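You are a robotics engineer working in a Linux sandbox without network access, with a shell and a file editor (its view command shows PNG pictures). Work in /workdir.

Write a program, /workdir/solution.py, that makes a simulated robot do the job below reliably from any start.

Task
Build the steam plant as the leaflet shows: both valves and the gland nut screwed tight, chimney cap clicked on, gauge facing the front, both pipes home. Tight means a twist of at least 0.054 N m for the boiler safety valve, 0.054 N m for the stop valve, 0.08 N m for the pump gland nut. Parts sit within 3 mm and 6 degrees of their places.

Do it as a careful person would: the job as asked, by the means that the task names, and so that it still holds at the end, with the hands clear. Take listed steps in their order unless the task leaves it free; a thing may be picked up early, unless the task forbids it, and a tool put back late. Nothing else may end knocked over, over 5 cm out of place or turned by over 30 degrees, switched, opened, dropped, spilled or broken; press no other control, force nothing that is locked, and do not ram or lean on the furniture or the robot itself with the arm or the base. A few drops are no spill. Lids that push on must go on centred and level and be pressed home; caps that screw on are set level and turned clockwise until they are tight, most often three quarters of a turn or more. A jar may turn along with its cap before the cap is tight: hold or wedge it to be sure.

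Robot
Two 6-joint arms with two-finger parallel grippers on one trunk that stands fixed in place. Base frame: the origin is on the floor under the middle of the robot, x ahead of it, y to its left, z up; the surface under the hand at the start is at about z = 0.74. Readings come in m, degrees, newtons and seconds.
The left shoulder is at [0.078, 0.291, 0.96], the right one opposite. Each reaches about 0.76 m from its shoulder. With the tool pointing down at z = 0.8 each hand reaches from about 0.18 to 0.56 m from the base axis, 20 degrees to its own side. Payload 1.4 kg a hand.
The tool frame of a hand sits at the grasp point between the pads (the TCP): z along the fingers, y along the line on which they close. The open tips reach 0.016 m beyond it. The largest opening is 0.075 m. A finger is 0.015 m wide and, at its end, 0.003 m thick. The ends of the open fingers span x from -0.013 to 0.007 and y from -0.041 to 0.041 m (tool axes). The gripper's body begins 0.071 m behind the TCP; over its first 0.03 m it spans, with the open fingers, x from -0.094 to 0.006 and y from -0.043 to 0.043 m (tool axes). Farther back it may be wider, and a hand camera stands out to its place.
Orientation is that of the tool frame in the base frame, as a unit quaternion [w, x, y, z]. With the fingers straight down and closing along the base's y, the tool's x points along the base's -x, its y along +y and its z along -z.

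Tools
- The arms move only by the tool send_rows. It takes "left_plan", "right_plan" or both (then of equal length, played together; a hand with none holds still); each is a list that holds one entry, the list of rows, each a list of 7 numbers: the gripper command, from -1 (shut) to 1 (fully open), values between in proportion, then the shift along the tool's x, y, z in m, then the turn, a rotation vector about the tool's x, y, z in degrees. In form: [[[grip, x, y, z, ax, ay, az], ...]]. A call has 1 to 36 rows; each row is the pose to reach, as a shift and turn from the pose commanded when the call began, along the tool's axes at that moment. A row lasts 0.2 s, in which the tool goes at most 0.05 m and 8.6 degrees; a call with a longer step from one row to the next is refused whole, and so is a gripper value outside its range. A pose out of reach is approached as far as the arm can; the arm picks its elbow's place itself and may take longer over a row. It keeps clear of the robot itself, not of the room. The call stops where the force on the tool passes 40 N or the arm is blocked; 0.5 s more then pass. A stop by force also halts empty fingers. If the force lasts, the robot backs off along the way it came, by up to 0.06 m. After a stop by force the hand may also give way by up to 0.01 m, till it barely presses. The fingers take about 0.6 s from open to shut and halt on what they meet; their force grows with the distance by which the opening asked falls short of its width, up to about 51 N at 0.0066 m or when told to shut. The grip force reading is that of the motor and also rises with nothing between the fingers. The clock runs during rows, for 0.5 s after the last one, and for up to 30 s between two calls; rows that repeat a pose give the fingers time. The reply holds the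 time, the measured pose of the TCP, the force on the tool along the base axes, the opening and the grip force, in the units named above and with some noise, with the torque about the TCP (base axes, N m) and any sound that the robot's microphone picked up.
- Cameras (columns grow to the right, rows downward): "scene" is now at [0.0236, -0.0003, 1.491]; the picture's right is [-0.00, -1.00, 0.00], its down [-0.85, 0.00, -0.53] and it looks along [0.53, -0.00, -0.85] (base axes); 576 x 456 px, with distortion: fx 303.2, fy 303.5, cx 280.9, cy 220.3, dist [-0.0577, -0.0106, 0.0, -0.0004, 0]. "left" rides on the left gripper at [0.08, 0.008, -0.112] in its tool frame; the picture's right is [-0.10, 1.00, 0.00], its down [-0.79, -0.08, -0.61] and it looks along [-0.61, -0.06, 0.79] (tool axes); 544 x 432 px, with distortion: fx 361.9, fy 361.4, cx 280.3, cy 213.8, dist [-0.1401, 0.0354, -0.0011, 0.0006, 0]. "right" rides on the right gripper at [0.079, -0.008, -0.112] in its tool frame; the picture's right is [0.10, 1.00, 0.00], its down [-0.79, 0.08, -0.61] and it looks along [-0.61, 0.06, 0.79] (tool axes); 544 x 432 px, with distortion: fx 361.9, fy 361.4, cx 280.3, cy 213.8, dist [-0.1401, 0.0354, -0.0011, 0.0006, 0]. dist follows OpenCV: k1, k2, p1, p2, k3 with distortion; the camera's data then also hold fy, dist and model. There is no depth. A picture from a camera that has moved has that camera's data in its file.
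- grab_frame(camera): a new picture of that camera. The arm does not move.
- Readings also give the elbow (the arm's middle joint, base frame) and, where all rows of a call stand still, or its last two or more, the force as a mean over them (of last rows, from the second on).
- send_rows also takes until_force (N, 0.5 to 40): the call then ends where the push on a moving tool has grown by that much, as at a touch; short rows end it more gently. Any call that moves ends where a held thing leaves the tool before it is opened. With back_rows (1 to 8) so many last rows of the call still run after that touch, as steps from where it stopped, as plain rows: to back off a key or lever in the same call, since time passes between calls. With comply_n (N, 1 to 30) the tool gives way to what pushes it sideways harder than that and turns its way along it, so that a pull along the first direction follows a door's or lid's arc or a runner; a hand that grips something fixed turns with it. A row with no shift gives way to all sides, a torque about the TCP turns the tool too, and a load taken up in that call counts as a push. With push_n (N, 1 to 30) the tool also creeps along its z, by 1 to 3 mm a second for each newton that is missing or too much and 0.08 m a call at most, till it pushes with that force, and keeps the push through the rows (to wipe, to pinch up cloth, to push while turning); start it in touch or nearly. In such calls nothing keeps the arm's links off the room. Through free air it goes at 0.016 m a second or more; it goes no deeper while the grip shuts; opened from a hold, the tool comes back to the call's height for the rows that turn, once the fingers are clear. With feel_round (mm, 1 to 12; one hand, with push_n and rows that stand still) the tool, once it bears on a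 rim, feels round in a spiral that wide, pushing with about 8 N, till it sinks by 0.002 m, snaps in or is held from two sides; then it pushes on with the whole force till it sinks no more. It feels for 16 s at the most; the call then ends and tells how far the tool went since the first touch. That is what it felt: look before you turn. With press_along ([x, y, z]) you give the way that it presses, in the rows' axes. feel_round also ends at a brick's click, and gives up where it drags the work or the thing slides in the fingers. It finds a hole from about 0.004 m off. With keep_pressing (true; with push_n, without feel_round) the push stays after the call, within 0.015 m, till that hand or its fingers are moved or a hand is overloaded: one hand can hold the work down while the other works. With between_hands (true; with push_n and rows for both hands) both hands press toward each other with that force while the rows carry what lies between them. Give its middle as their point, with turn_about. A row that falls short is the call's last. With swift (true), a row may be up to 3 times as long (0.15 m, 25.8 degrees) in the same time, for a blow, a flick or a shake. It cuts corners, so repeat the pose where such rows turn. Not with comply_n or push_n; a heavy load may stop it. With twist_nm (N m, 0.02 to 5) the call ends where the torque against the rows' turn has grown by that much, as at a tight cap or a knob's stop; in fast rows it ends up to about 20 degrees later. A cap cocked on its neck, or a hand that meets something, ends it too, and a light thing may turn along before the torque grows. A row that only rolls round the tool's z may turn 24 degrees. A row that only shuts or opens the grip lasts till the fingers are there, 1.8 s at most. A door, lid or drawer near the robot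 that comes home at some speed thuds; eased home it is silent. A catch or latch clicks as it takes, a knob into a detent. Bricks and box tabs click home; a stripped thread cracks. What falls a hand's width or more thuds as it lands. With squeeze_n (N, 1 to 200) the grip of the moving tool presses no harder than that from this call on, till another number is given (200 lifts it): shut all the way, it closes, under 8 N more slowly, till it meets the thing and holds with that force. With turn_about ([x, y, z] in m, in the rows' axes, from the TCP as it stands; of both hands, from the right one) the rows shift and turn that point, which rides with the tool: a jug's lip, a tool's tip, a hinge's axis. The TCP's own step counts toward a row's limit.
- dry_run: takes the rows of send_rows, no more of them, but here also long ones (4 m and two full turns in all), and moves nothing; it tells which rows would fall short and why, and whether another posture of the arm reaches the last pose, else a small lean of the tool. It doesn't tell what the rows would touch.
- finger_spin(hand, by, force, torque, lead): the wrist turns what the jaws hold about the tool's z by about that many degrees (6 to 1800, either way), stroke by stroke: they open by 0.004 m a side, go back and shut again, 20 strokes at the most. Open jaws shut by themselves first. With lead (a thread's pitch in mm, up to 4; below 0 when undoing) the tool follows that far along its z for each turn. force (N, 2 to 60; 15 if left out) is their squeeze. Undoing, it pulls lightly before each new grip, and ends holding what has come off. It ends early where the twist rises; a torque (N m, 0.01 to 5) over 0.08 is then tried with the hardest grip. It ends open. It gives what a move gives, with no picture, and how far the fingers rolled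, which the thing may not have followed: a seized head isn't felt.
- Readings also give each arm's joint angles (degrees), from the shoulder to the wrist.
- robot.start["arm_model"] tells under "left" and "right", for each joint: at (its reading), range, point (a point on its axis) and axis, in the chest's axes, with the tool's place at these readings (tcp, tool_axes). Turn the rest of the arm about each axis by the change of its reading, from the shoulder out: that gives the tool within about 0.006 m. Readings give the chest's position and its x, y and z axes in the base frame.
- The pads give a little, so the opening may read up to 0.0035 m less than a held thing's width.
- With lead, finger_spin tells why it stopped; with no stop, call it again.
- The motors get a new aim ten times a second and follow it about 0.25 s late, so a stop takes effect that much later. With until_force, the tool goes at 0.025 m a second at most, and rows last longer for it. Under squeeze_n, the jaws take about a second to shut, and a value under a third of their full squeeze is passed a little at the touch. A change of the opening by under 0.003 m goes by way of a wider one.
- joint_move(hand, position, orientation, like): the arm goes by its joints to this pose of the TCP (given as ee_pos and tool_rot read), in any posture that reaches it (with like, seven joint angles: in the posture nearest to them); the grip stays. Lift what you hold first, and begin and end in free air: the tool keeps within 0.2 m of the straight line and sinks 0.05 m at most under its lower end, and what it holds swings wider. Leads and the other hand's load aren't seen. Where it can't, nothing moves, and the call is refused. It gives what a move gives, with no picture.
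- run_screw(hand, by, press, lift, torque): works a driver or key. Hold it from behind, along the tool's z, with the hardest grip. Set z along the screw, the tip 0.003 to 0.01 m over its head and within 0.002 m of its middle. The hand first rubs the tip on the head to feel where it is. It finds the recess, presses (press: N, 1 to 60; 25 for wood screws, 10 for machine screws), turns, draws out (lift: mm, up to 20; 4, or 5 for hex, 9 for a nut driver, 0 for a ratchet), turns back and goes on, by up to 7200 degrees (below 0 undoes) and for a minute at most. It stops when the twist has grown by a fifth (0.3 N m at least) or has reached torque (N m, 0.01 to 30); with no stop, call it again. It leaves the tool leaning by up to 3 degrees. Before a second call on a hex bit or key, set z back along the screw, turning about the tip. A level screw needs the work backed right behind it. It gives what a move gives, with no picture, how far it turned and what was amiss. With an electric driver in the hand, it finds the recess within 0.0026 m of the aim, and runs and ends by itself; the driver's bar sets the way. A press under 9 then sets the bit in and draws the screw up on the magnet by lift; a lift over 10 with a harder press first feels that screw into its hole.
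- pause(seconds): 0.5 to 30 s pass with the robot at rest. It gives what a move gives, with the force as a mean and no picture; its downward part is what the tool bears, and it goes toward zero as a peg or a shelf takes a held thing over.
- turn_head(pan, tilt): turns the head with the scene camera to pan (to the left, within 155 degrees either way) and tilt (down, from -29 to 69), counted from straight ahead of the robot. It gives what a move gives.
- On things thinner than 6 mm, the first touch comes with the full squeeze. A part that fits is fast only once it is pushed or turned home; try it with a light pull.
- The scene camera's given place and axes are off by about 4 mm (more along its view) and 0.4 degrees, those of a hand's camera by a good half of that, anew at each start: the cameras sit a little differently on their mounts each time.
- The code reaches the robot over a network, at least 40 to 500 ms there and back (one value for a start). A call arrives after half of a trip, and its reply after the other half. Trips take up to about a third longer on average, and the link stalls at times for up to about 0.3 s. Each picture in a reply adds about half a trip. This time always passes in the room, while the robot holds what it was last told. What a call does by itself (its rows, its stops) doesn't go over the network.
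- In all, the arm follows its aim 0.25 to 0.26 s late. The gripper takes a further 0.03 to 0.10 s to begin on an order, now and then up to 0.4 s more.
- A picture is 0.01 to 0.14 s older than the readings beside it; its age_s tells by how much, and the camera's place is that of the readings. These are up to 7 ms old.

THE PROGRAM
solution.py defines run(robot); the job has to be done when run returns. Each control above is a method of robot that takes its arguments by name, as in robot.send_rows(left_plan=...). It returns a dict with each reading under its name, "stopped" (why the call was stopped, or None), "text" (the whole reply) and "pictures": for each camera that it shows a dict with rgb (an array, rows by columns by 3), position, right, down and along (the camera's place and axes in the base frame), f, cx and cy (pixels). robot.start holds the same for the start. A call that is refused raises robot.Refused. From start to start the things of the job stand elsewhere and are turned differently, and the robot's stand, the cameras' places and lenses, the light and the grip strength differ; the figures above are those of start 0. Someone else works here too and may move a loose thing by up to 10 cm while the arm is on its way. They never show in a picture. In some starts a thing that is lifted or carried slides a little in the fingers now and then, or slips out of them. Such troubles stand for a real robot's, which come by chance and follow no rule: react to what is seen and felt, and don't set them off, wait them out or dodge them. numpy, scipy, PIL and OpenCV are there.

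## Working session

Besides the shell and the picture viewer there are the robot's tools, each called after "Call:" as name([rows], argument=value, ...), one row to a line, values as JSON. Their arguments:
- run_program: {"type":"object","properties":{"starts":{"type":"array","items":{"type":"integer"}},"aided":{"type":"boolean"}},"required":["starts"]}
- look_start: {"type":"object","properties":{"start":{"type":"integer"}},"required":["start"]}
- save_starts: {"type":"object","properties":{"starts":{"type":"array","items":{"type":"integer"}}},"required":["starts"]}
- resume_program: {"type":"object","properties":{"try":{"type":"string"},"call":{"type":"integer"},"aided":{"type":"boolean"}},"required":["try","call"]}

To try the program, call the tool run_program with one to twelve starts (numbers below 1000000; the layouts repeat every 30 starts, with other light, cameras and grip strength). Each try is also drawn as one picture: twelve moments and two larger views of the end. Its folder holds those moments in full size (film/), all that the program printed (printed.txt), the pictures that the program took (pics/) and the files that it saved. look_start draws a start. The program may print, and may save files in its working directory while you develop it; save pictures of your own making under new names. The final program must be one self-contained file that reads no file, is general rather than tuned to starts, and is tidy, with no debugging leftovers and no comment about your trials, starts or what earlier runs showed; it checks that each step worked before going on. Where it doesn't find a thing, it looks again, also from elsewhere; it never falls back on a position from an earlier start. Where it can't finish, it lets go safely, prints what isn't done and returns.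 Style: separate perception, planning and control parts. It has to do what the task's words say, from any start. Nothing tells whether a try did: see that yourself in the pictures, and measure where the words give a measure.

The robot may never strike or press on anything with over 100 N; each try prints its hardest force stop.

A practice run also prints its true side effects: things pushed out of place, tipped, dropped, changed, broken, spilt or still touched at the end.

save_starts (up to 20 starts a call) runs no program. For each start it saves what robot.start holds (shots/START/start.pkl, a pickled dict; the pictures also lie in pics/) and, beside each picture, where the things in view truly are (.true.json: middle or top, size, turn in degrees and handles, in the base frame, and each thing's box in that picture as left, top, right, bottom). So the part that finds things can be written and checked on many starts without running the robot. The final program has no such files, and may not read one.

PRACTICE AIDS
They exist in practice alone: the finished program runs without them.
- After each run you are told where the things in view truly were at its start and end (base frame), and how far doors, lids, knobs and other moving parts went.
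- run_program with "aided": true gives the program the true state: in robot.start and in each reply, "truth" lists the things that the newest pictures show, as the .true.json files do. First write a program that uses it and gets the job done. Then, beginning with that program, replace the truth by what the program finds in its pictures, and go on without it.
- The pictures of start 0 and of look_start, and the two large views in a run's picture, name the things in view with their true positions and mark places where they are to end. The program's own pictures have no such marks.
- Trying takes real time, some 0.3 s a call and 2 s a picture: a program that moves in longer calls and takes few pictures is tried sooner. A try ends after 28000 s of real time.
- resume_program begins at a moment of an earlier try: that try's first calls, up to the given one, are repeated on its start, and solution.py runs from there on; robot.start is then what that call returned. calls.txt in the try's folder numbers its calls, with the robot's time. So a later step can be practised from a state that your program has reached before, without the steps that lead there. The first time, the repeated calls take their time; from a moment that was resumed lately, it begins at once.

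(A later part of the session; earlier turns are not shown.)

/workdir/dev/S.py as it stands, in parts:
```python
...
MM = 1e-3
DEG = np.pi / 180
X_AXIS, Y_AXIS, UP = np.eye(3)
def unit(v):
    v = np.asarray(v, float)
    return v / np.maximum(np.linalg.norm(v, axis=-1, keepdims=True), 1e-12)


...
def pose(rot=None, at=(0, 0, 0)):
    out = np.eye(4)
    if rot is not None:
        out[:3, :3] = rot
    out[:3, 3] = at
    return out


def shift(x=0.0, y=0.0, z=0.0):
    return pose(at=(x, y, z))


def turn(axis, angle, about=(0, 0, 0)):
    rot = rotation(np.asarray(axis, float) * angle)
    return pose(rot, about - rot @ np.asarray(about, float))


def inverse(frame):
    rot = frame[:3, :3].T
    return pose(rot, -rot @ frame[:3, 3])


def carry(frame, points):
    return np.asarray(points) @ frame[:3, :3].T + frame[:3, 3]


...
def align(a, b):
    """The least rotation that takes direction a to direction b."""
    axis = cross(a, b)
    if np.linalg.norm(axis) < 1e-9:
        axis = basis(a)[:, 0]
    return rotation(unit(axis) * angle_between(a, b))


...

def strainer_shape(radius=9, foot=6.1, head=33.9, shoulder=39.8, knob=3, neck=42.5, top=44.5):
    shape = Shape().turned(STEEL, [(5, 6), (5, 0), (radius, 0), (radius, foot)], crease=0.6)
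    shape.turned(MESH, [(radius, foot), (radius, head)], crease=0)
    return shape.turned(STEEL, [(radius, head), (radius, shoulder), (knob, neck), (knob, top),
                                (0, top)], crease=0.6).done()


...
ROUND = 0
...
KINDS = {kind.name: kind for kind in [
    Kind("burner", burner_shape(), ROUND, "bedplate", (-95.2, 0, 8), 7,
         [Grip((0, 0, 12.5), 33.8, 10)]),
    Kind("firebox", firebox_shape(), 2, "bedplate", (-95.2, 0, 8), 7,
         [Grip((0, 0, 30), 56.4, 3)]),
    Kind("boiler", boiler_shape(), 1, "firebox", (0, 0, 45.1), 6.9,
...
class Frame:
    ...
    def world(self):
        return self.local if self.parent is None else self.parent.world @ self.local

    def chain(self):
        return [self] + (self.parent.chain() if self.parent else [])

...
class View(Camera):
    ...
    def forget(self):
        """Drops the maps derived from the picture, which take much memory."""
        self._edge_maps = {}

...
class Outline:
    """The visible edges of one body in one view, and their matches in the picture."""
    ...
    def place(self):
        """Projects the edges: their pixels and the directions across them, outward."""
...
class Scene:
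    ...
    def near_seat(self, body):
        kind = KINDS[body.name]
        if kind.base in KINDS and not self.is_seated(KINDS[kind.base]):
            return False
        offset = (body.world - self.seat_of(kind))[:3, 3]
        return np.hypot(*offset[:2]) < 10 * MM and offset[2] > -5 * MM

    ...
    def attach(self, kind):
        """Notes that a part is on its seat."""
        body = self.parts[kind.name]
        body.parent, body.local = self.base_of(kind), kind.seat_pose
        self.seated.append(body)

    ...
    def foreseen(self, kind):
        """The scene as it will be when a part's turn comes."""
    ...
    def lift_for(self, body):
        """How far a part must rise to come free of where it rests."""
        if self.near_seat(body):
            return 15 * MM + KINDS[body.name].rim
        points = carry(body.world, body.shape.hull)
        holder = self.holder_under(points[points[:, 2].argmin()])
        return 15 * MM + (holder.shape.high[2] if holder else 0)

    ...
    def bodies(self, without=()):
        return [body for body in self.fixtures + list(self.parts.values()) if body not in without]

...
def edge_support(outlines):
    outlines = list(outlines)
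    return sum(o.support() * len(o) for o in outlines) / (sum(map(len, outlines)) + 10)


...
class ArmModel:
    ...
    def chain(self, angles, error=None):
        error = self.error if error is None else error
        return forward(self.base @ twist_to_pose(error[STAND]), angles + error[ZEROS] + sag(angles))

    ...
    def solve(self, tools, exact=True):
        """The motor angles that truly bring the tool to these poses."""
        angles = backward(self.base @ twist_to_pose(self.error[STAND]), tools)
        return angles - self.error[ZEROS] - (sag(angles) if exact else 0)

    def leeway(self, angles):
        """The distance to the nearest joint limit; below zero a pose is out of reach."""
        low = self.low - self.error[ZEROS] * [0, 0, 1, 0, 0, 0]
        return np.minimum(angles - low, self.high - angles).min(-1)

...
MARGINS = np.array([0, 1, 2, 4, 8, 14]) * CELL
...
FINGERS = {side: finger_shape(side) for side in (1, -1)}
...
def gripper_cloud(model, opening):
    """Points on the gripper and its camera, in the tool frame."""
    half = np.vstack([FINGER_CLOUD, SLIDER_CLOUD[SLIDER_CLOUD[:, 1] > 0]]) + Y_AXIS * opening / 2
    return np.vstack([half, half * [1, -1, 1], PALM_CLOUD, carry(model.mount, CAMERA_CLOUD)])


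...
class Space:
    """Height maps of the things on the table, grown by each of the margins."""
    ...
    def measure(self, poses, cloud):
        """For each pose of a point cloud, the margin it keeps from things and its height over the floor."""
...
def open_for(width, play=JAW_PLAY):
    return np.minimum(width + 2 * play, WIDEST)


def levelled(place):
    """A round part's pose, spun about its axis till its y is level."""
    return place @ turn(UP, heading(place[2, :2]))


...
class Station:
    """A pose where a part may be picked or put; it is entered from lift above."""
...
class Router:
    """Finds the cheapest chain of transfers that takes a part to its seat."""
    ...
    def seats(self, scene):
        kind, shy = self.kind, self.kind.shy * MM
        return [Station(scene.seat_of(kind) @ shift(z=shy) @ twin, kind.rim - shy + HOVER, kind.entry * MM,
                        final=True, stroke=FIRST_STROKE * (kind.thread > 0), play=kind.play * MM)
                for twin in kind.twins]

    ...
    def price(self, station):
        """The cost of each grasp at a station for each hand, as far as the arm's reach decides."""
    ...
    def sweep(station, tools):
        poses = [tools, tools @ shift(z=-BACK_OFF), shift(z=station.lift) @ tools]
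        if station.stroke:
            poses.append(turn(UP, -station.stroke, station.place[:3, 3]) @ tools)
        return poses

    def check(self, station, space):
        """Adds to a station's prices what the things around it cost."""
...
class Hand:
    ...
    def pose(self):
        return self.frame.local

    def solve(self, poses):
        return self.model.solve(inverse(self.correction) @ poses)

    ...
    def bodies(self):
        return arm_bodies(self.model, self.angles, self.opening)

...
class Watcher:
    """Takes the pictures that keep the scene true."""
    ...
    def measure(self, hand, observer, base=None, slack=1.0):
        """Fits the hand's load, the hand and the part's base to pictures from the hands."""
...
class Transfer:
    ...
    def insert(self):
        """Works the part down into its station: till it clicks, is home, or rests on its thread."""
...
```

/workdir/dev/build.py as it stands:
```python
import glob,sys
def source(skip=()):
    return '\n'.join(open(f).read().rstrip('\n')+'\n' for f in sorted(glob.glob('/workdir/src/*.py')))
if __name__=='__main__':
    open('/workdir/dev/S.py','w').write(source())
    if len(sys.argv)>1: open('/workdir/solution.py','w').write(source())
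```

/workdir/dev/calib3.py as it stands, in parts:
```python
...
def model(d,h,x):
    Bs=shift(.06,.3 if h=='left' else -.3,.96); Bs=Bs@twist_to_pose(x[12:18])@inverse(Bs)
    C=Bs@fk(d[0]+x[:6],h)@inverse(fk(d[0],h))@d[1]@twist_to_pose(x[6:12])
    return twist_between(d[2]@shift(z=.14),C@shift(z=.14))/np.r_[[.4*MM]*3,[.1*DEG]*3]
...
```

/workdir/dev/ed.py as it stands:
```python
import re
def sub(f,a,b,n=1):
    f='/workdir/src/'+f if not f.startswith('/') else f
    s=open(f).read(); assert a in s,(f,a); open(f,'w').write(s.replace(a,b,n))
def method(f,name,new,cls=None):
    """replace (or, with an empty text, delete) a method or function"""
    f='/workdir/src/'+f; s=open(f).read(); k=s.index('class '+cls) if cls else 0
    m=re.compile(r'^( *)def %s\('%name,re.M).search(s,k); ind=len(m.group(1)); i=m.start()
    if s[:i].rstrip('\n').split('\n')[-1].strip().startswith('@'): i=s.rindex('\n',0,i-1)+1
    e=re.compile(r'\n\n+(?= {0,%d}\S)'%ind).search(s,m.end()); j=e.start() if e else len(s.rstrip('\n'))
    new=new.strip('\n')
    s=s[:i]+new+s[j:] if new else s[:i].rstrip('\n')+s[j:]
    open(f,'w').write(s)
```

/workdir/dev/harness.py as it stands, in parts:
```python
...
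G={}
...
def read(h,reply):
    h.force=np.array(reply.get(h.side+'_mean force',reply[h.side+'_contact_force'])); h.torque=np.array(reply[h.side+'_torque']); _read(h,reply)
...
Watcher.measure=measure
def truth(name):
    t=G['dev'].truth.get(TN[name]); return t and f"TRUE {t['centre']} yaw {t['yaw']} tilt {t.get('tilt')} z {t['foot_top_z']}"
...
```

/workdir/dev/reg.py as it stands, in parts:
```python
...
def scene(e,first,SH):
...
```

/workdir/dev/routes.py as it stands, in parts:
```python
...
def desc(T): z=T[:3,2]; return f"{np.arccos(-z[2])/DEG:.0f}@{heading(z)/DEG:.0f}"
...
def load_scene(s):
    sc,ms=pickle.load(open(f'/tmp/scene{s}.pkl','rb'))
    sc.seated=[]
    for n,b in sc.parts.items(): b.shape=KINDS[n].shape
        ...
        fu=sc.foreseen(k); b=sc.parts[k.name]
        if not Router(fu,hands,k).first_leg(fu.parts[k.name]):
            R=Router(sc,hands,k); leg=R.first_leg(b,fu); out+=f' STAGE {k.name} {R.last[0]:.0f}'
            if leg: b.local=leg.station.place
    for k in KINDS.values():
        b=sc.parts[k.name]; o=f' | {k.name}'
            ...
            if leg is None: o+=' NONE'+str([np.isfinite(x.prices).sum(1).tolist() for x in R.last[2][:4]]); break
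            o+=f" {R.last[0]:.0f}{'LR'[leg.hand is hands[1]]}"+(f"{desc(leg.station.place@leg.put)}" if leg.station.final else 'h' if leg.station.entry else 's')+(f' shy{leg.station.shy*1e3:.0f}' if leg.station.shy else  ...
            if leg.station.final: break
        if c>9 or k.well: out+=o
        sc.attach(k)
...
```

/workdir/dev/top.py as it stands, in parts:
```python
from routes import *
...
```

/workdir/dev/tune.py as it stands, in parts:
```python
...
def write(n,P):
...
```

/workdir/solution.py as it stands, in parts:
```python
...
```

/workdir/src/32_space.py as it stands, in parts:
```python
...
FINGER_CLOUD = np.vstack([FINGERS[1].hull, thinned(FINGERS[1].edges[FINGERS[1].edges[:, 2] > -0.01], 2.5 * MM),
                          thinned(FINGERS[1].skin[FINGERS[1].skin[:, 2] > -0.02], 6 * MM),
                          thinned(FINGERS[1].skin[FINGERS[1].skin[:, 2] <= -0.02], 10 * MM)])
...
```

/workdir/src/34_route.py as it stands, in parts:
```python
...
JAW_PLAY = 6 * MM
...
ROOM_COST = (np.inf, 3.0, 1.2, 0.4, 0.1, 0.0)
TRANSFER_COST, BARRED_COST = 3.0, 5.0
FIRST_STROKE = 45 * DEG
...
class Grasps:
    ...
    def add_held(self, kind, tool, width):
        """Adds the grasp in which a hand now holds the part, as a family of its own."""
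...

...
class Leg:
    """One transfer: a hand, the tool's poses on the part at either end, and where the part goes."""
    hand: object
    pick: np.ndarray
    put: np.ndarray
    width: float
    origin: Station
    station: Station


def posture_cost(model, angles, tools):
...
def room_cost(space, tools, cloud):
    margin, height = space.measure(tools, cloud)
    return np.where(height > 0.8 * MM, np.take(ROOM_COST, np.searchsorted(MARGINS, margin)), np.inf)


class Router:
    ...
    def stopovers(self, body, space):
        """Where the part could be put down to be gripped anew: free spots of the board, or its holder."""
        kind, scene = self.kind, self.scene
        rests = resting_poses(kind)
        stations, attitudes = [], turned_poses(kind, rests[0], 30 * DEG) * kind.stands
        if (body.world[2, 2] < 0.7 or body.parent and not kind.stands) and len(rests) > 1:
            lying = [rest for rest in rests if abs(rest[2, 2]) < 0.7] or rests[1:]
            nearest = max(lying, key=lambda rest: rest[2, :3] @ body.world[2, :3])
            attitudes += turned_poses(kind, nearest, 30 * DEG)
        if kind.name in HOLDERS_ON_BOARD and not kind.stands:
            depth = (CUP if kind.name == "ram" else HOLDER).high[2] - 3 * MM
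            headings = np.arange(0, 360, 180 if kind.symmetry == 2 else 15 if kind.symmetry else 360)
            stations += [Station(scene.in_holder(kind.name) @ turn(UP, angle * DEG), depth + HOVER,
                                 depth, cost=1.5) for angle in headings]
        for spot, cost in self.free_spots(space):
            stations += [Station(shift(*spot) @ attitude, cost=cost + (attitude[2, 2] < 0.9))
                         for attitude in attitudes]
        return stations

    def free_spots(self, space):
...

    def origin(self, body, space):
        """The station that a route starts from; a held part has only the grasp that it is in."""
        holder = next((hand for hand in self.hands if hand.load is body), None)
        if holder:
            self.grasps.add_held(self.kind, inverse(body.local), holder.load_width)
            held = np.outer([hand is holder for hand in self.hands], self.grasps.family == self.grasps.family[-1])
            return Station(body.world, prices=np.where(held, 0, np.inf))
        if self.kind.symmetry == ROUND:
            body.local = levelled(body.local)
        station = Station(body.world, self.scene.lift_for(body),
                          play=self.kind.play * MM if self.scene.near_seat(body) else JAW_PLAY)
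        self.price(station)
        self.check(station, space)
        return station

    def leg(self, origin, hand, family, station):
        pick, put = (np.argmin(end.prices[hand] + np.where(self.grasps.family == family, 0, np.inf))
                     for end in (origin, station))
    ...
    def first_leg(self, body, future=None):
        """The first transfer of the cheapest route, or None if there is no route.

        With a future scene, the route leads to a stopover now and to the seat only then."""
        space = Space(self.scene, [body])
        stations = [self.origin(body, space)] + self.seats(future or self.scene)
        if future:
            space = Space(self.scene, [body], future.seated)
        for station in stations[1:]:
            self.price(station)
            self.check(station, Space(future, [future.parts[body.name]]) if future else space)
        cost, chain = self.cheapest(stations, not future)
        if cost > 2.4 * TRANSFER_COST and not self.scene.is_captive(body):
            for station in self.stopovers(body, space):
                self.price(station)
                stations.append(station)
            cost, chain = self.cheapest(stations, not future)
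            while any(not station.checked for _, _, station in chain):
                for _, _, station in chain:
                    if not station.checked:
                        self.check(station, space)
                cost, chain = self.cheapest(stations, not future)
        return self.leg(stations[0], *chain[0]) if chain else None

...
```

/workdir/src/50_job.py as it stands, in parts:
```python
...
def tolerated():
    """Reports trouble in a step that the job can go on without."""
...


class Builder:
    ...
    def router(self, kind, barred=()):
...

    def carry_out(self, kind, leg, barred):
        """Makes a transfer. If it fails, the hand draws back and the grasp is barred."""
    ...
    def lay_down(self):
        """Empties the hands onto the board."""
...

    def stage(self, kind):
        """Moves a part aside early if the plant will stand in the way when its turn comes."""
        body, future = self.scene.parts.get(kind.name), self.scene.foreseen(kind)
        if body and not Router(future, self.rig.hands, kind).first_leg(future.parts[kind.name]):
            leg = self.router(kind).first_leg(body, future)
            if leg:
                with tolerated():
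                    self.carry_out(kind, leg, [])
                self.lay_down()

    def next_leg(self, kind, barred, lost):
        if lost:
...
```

```bash
cd /workdir; sed -i "s/+(f' shy{leg.station.shy\*1e3:.0f}' if leg.station.shy else '')//; s/if c>9 or k.well/if c>11 or k.well/" dev/routes.py; (dev/py routes.py $(seq 0 14) > /tmp/r1.txt 2>&1 &) ; dev/py routes.py $(seq 15 29) > /tmp/r2.txt 2>&1; sleep 20; cat /tmp/r1.txt /tmp/r2.txt | sed -e 's/bed \[\([0-9.]*\) *\([-0-9.]*\) *\]/\1/; s/strainer/str/' | cut -c1-210; dev/py top.py 24:ram 29:pump
```

```text
Traceback (most recent call last):
  File "/workdir/dev/routes.py", line 1, in <module>
    from det import *
  File "/workdir/dev/det.py", line 1, in <module>
    from replay import *
  File "/workdir/dev/replay.py", line 3, in <module>
    from viz import *
  File "/workdir/dev/viz.py", line 2, in <module>
    from S import *
  File "/workdir/dev/S.py", line 1699, in <module>
    FINGER_CLOUD = np.vstack([FINGERS[1].hull, thinned(FINGERS[1].edges[FINGERS[1].edges[:, 2] > -0.01], 2.5 * MM),
ValueError: all the input array dimensions except for the concatenation axis must match exactly, but along dimension 1, the array at index 0 has size 3 and the array at index 1 has size 13
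Traceback (most recent call last):
  File "/workdir/dev/routes.py", line 1, in <module>
    from det import *
  File "/workdir/dev/det.py", line 1, in <module>
    from replay import *
  File "/workdir/dev/replay.py", line 3, in <module>
    from viz import *
  File "/workdir/dev/viz.py", line 2, in <module>
    from S import *
  File "/workdir/dev/S.py", line 1699, in <module>
    FINGER_CLOUD = np.vstack([FINGERS[1].hull, thinned(FINGERS[1].edges[FINGERS[1].edges[:, 2] > -0.01], 2.5 * MM),
ValueError: all the input array dimensions except for the concatenation axis must match exactly, but along dimension 1, the array at index 0 has size 3 and the array at index 1 has size 13Traceback (most recent call last):
  File "/workdir/dev/top.py", line 1, in <module>
    from routes import *
  File "/workdir/dev/routes.py", line 1, in <module>
    from det import *
  File "/workdir/dev/det.py", line 1, in <module>
    from replay import *
  File "/workdir/dev/replay.py", line 3, in <module>
    from viz import *
  File "/workdir/dev/viz.py", line 2, in <module>
    from S import *
  File "/workdir/dev/S.py", line 1699, in <module>
    FINGER_CLOUD = np.vstack([FINGERS[1].hull, thinned(FINGERS[1].edges[FINGERS[1].edges[:, 2] > -0.01], 2.5 * MM),
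                              thinned(FINGERS[1].skin[FINGERS[1].skin[:, 2] > -0.02], 6 * MM),
                              thinned(FINGERS[1].skin[FINGERS[1].skin[:, 2] <= -0.02], 10 * MM)])
    return _nx.concatenate(arrs, 0, dtype=dtype, casting=casting)
           ~~~~~~~~~~~~~~~^^^^^^^^^^^^^^^^^^^^^^^^^^^^^^^^^^^^^^^
ValueError: all the input array dimensions except for the concatenation axis must match exactly, but along dimension 1, the array at index 0 has size 3 and the array at index 1 has size 13
```

View /tmp/a.png

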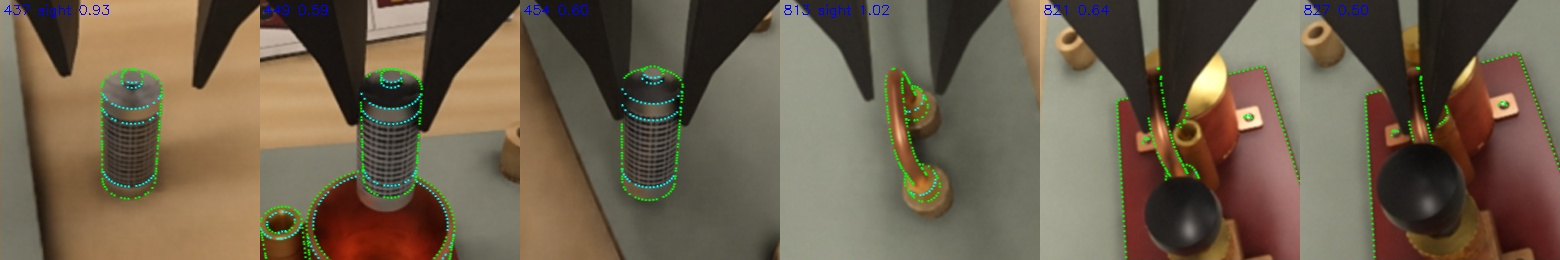

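```bash
cd /workdir; sed -i 's/thinned(FINGERS\[1\].edges\[FINGERS\[1\].edges\[:, 2\] > -0.01\], 2.5 \* MM)/thinned(FINGERS[1].edges[FINGERS[1].edges[:, 2] > -0.01, :3], 2.5 * MM)/' src/32_space.py; python3 dev/build.py; dev/py -c "from S import *; print(len(FINGER_CLOUD))"; (dev/py routes.py $(seq 0 14) > /tmp/r1.txt 2>&1 &) ; dev/py routes.py $(seq 15 29) > /tmp/r2.txt 2>&1; sleep 20; cat /tmp/r1.txt /tmp/r2.txt | sed -e 's/bed \[\([0-9.]*\) *\([-0-9.]*\) *\]/\1/; s/strainer/str/' | cut -c1-210 | tail -32; dev/py top.py 24:ram 29:pump
```

```text
231
0 0.52: | str 6R30@-0 14s
15 0.47: | gauge 18Rh 4L10@-0 | str 6R30@30 19s
Traceback (most recent call last):
  File "/workdir/dev/routes.py", line 14, in <module>
    sc,hands=load_scene(s); t0=time.time(); out=f'{s} bed {sc.bedplate.world[:2,3]}:'
             ~~~~~~~~~~^^^
  File "/workdir/dev/routes.py", line 8, in load_scene
    sc,ms=pickle.load(open(f'/tmp/scene{s}.pkl','rb'))
                      ~~~~^^^^^^^^^^^^^^^^^^^^^^^^^^^
FileNotFoundError: [Errno 2] No such file or directory: '/tmp/scene16.pkl'
```

View /tmp/a.png

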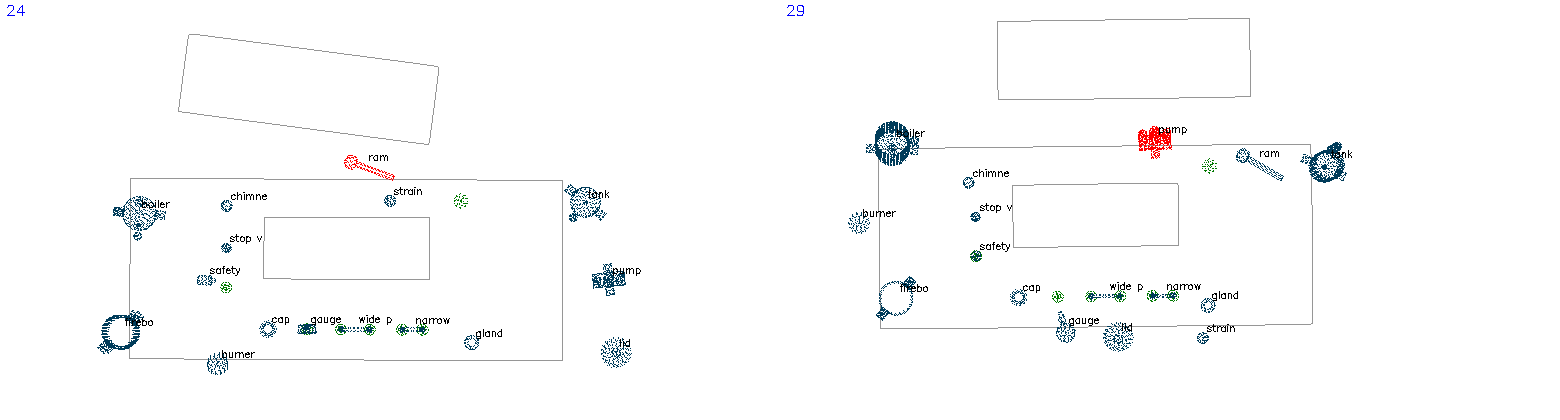

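```bash
cd /workdir; ls /tmp/scene*.pkl | tr '\n' ' '; cat /tmp/r1.txt | sed -e 's/bed \[\([0-9.]*\) *\([-0-9.]*\) *\]/\1/; s/strainer/str/' | cut -c1-210 | head; cat > /tmp/w.py <<'E'
from routes import *
for a in sys.argv[1:]:
    s,n=a.split(':'); sc,hands=load_scene(s); k=KINDS[n]; b=sc.parts[n]; R=Router(sc,hands,k); sp=Space(sc,[b])
    if k.symmetry==ROUND: b.local=levelled(b.local)
    print(a,b.world.round(2)[:3].tolist(), 'leaflet',sc.leaflet.world[:2,3])
    st=Station(b.world,sc.lift_for(b)); R.price(st); print('reach',np.isfinite(st.prices).sum(1)); p=st.prices.copy(); R.check(st,sp); print('room',np.isfinite(st.prices).sum(1))
    tools=b.world@R.grasps.poses
    for hi,h in enumerate(hands):
        lw=np.min([h.model.leeway(h.model.solve(m)) for m in R.sweep(st,tools)],0)/DEG
        l0=h.model.leeway(h.model.solve(tools))/DEG
        rm=np.array([sp.measure(tools[i:i+1],gripper_cloud(h.model,open_for(R.grasps.width[i]))) for i in range(len(tools))])[...,0]*1e3
        ok=(rm[:,0]>0)&(rm[:,1]>.8)
        for i in [*np.argsort(-np.where(ok,lw,-999))[:3],*np.flatnonzero(lw>3)[np.argsort(-rm[lw>3,1])[:3]]]: print(' ',hi,desc(tools[i]),f'w{R.grasps.width[i]*1e3:.0f} leeway {lw[i]:.0f} {l0[i]:.0f} room',rm[i].round(1),st.prices[hi,i])
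E
dev/py /tmp/w.py 24:ram 29:pump
```

```text
/tmp/scene0.pkl /tmp/scene1.pkl /tmp/scene10.pkl /tmp/scene12.pkl /tmp/scene13.pkl /tmp/scene15.pkl /tmp/scene2.pkl /tmp/scene20.pkl /tmp/scene21.pkl /tmp/scene24.pkl /tmp/scene29.pkl /tmp/scene3.pkl /tmp/scene6.pkl /tmp/scene7.pkl /tmp/scene8.pkl /tmp/scene9.pkl 0 0.52: | str 6R30@-0 14s
1 bed [ 0.58 -0.02]: | safety valve 12Ls 6L70@-15 | pump 12Rs 4R30@0 | str 15Rs 10Rs 6R30@0 31s
2 0.52: | boiler 12Ls 7Ls 4L10@45 | str 6R30@0 19s
24:ram [[-0.01, 0.94, 0.35, 0.58], [-0.01, -0.35, 0.94, -0.01], [1.0, 0.0, 0.01, 0.75]] leaflet [0.67 0.14]
reach [336 265]
room [0 0]
  0 34@93 w10 leeway -16 -16 room [6.  1.4] inf
  0 25@104 w10 leeway -16 -16 room [6.  1.9] inf
  0 18@123 w10 leeway -16 -16 room [12.   2.6] inf
  0 30@-19 w10 leeway 35 35 room [ 3.  -0.1] inf
  0 32@0 w10 leeway 25 26 room [21.  -0.9] inf
  0 32@0 w10 leeway 28 29 room [ 0. -1.] inf
  1 41@70 w10 leeway -15 -10 room [3.  3.1] inf
  1 19@-110 w22 leeway -16 -16 room [3.  5.9] inf
  1 19@-110 w22 leeway -16 -16 room [3.  3.5] inf
  1 43@53 w10 leeway 28 28 room [ 1.5 -0.4] inf
  1 51@70 w22 leeway 12 12 room [ 0.  -1.1] inf
  1 51@70 w10 leeway 23 23 room [ 0.  -1.4] inf
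29:pump [[0.05, 0.95, 0.3, 0.64], [-1.0, 0.05, 0.01, 0.02], [-0.01, -0.3, 0.95, 0.75]] leaflet [0.72 0.08]
reach [20 17]
room [5 4]
  0 53@3 w53 leeway 31 32 room [12.  27.3] 1.6550804098834044
  0 62@-64 w13 leeway 29 30 room [12.  3.] 3.119891745766374
  0 53@3 w53 leeway 29 30 room [12.  24.3] 1.1519413005153178
  0 43@3 w53 leeway 5 7 room [21.  46.6] 1.9105717973010476
  0 53@3 w53 leeway 31 32 room [12.  27.3] 1.6550804098834044
  0 53@3 w53 leeway 29 30 room [12.  24.3] 1.1519413005153178
  1 53@3 w53 leeway 18 19 room [21.  29.4] 1.5319587455971635
  1 53@3 w53 leeway 15 16 room [12.  26.3] 1.1300250190744052
  1 53@3 w53 leeway 13 13 room [12.  23.3] 0.6685615729885366
  1 53@3 w53 leeway 18 19 room [21.  29.4] 1.5319587455971635
  1 53@3 w53 leeway 15 16 room [12.  26.3] 1.1300250190744052
  1 53@3 w53 leeway 13 13 room [12.  23.3] 0.6685615729885366
```

```bash
cd /workdir; cat > /tmp/e2.py <<'E'
from ed import *
R='34_route.py'; J='50_job.py'
sub(R,"    origin: Station\n    station: Station\n","    origin: Station\n    station: Station\n    cost: float\n")
sub(R,"    return np.where(height > 0.8 * MM, np.take(ROOM_COST, np.searchsorted(MARGINS, margin)), np.inf)\n",
"    brushing = np.select([height > 0.8 * MM, height > -0.5 * MM], [0, BRUSH_COST], np.inf)\n    return np.take(ROOM_COST, np.searchsorted(MARGINS, margin)) + brushing\n")
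sub(R,"TRANSFER_COST, BARRED_COST = 3.0, 5.0","TRANSFER_COST, BARRED_COST, BRUSH_COST = 3.0, 5.0, 6.0")
sub(R,'''        for spot, cost in self.free_spots(space):
            stations += [Station(shift(*spot) @ attitude, cost=cost + (attitude[2, 2] < 0.9))
                         for attitude in attitudes]
''','''        if kind.stands and 0.9 < body.world[2, 2] < 0.99:
            axis = body.world[:3, 2]
            leaning = align(axis, unit(axis + 0.5 * UP)) @ body.world[:3, :3]
            leaning = pose(leaning, -UP * (kind.shape.hull @ leaning[2]).min())
            attitudes += [turn(UP, yaw) @ leaning for yaw in np.arange(0, 360, 30) * DEG]
        for spot, cost in self.free_spots(space):
            stations += [Station(shift(*spot) @ attitude, cost=cost + 2 * (attitude[2, 2] < 0.999))
                         for attitude in attitudes]
''')
method(R,'origin','''    def origin(self, body, space):
        """The station that a route starts from; a held part has only the grasp that it is in."""
        holder = next((hand for hand in self.hands if hand.load is body), None)
        if holder:
            self.grasps.add_held(self.kind, inverse(body.local), holder.load_width)
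            held = np.outer([hand is holder for hand in self.hands], self.grasps.family == self.grasps.family[-1])
            return Station(body.world, prices=np.where(held, 0, np.inf))
        if self.kind.symmetry == ROUND:
            body.local = levelled(body.local)
        for play in [self.kind.play * MM] if self.scene.near_seat(body) else [JAW_PLAY, 0.6 * JAW_PLAY]:
            station = Station(body.world, self.scene.lift_for(body), cost=2.0 * (play < JAW_PLAY), play=play)
            self.price(station)
            self.check(station, space)
            if station.prices.min() < BRUSH_COST:
                break
        return station
''','Router')
method(R,'leg','''    def leg(self, origin, hand, family, station, cost=0.0):
        pick, put = (np.argmin(end.prices[hand] + np.where(self.grasps.family == family, 0, np.inf))
                     for end in (origin, station))
        return Leg(self.hands[hand], self.grasps.poses[pick], self.grasps.poses[put],
                   self.grasps.width[pick], origin, station, cost)
''','Router')
sub(R,"self.leg(stations[0], *chain[0]) if chain","self.leg(stations[0], *chain[0], cost) if chain")
method(J,'stage','''    def stage(self, kind):
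        """Moves a part aside early if the plant will stand in the way when its turn comes."""
        body, future = self.scene.parts.get(kind.name), self.scene.foreseen(kind)
        late = body and Router(future, self.rig.hands, kind).first_leg(future.parts[kind.name])
        if body and (not late or late.cost > 3 * TRANSFER_COST):
            early = self.router(kind).first_leg(body, future)
            if early and (not late or early.cost < late.cost - 1.5):
                with tolerated():
                    self.carry_out(kind, early, [])
                self.lay_down()
''','Builder')
sub('/workdir/dev/routes.py','''        if not Router(fu,hands,k).first_leg(fu.parts[k.name]):
            R=Router(sc,hands,k); leg=R.first_leg(b,fu); out+=f' STAGE {k.name} {R.last[0]:.0f}'
            if leg: b.local=leg.station.place
''','''        late=Router(fu,hands,k).first_leg(fu.parts[k.name])
        if not late or late.cost>9:
            leg=Router(sc,hands,k).first_leg(b,fu)
            if leg and (not late or leg.cost<late.cost-1.5): b.local=leg.station.place; out+=f' STAGE {k.name} {leg.cost:.0f}<{late.cost if late else 99:.0f}'
''')
E
dev/py /tmp/e2.py && python3 dev/build.py; cat dev/mkscenes.py | head -30; (dev/py routes.py 24 8 7 > /tmp/r1.txt 2>&1 &) ; dev/py routes.py 29 21 20; sleep 10; cat /tmp/r1.txt
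```

```text
from det import *
for s in sys.argv[1:]:
    r,rig,sc,vs=survey(f'/workdir/runs/010_start{s}/rec.pkl'); F=Finder(sc,vs,(.2,-.56),(.86,.68))
    for n in ORDER: b=F.find(KINDS[n]); sc.parts[n]=b; F.exclude(b)
    pickle.dump((sc,[h.model for h in rig.hands]),open(f'/tmp/scene{s}.pkl','wb'))
29 bed [0.52 0.12]: STAGE pump 10<15 | gauge 18Ls 12Lh 4L0@3 | strainer 6L20@-14 | ram 11Rs 5R50@46 40s
21 bed [0.51 0.12]: | boiler 13Ls 5L50@-15 | strainer 16Ls 9Ls 6L20@-30 48s
20 bed [ 0.62 -0.03]: | strainer 6R30@-0 22s
24 bed [0.47 0.07]: | strainer 7R30@30 | ram 15Ls 4L40@-30 18s
8 bed [0.52 0.17]: | strainer 7L30@-15 | ram 11Ls 5L50@-15 18s
7 bed [0.47 0.02]: | strainer 5R10@90 15s
```

```bash
cd /workdir; cat > /tmp/w.py <<'E'
from routes import *
sc,hands=load_scene(24)
for k in KINDS.values():
    if k.name=='strainer': break
    sc.attach(k)
R=Router(sc,hands,k); st=R.seats(sc)[0]; R.price(st); R.check(st,Space(sc,[sc.parts[k.name]]))
p=st.prices.min(0); seen=set()
for i in np.argsort(p):
    if not np.isfinite(p[i]) or R.grasps.family[i] in seen: continue
    seen.add(R.grasps.family[i]); T=inverse(sc.parts['tank'].world)@st.place@R.grasps.poses[i]
    f=np.vstack([FINGERS[1].skin,FINGERS[1].edges[:,:3]])+Y_AXIS*open_for(.018,st.play)/2; q=carry(T,np.vstack([f,f*[1,-1,1]])); q=q[q[:,2]<.0577]
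    print(desc(T),f'price {p[i]:.1f} clearance {22.6-np.hypot(*q[:,:2].T).max()*1e3:.1f} tip z {q[:,2].min()*1e3-12:.1f}')
E
dev/py /tmp/w.py
python3 - <<'E'
s=open('/workdir/dev/harness.py').read()
s=s.replace("def truth(name):","""_fih=Watcher.find_in_hand
def find_in_hand(self,body,views,slack):
    p=body.local.copy(); _fih(self,body,views,slack); q=edge_support(Outline(v,body,self.scene.bodies()) for v in views)
    if (q<.6 or abs(p-body.local)[:3,3].max()>.004) and G.setdefault('nd',0)<12:
        G['nd']+=1; keep=[v.learn for v in views]
        for v in views: v.learn=None; v.forget()
        pickle.dump((self.scene,body,views,slack,p),open(f"m/hand{G['dev'].n}.pkl",'wb'))
        for v,l in zip(views,keep): v.learn=l
Watcher.find_in_hand=find_in_hand
def truth(name):""")
open('/workdir/dev/harness.py','w').write(s)
E
cat > solution.py <<'E'
import sys; sys.path.insert(0,'/workdir/dev')
from harness import *
run=full
E
cp solution.py dev/stub.txt; du -sh runs; df -h /workdir | tail -1
```

```text
10@-165 price 1.7 clearance 3.7 tip z 32.6
20@30 price 2.0 clearance 3.1 tip z 32.9
20@-0 price 2.3 clearance 2.9 tip z 31.9
10@120 price 3.0 clearance 2.8 tip z 30.6
20@120 price 3.2 clearance 2.2 tip z 29.6
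20@120 price 3.4 clearance 2.6 tip z 31.5
30@120 price 3.9 clearance 3.6 tip z 31.7
30@120 price 4.0 clearance 3.8 tip z 32.6
40@120 price 4.2 clearance 1.4 tip z 32.4
40@90 price 4.4 clearance 1.8 tip z 31.7
9.6G	runs
/dev/vda        252G   12G   70G  14% /
```

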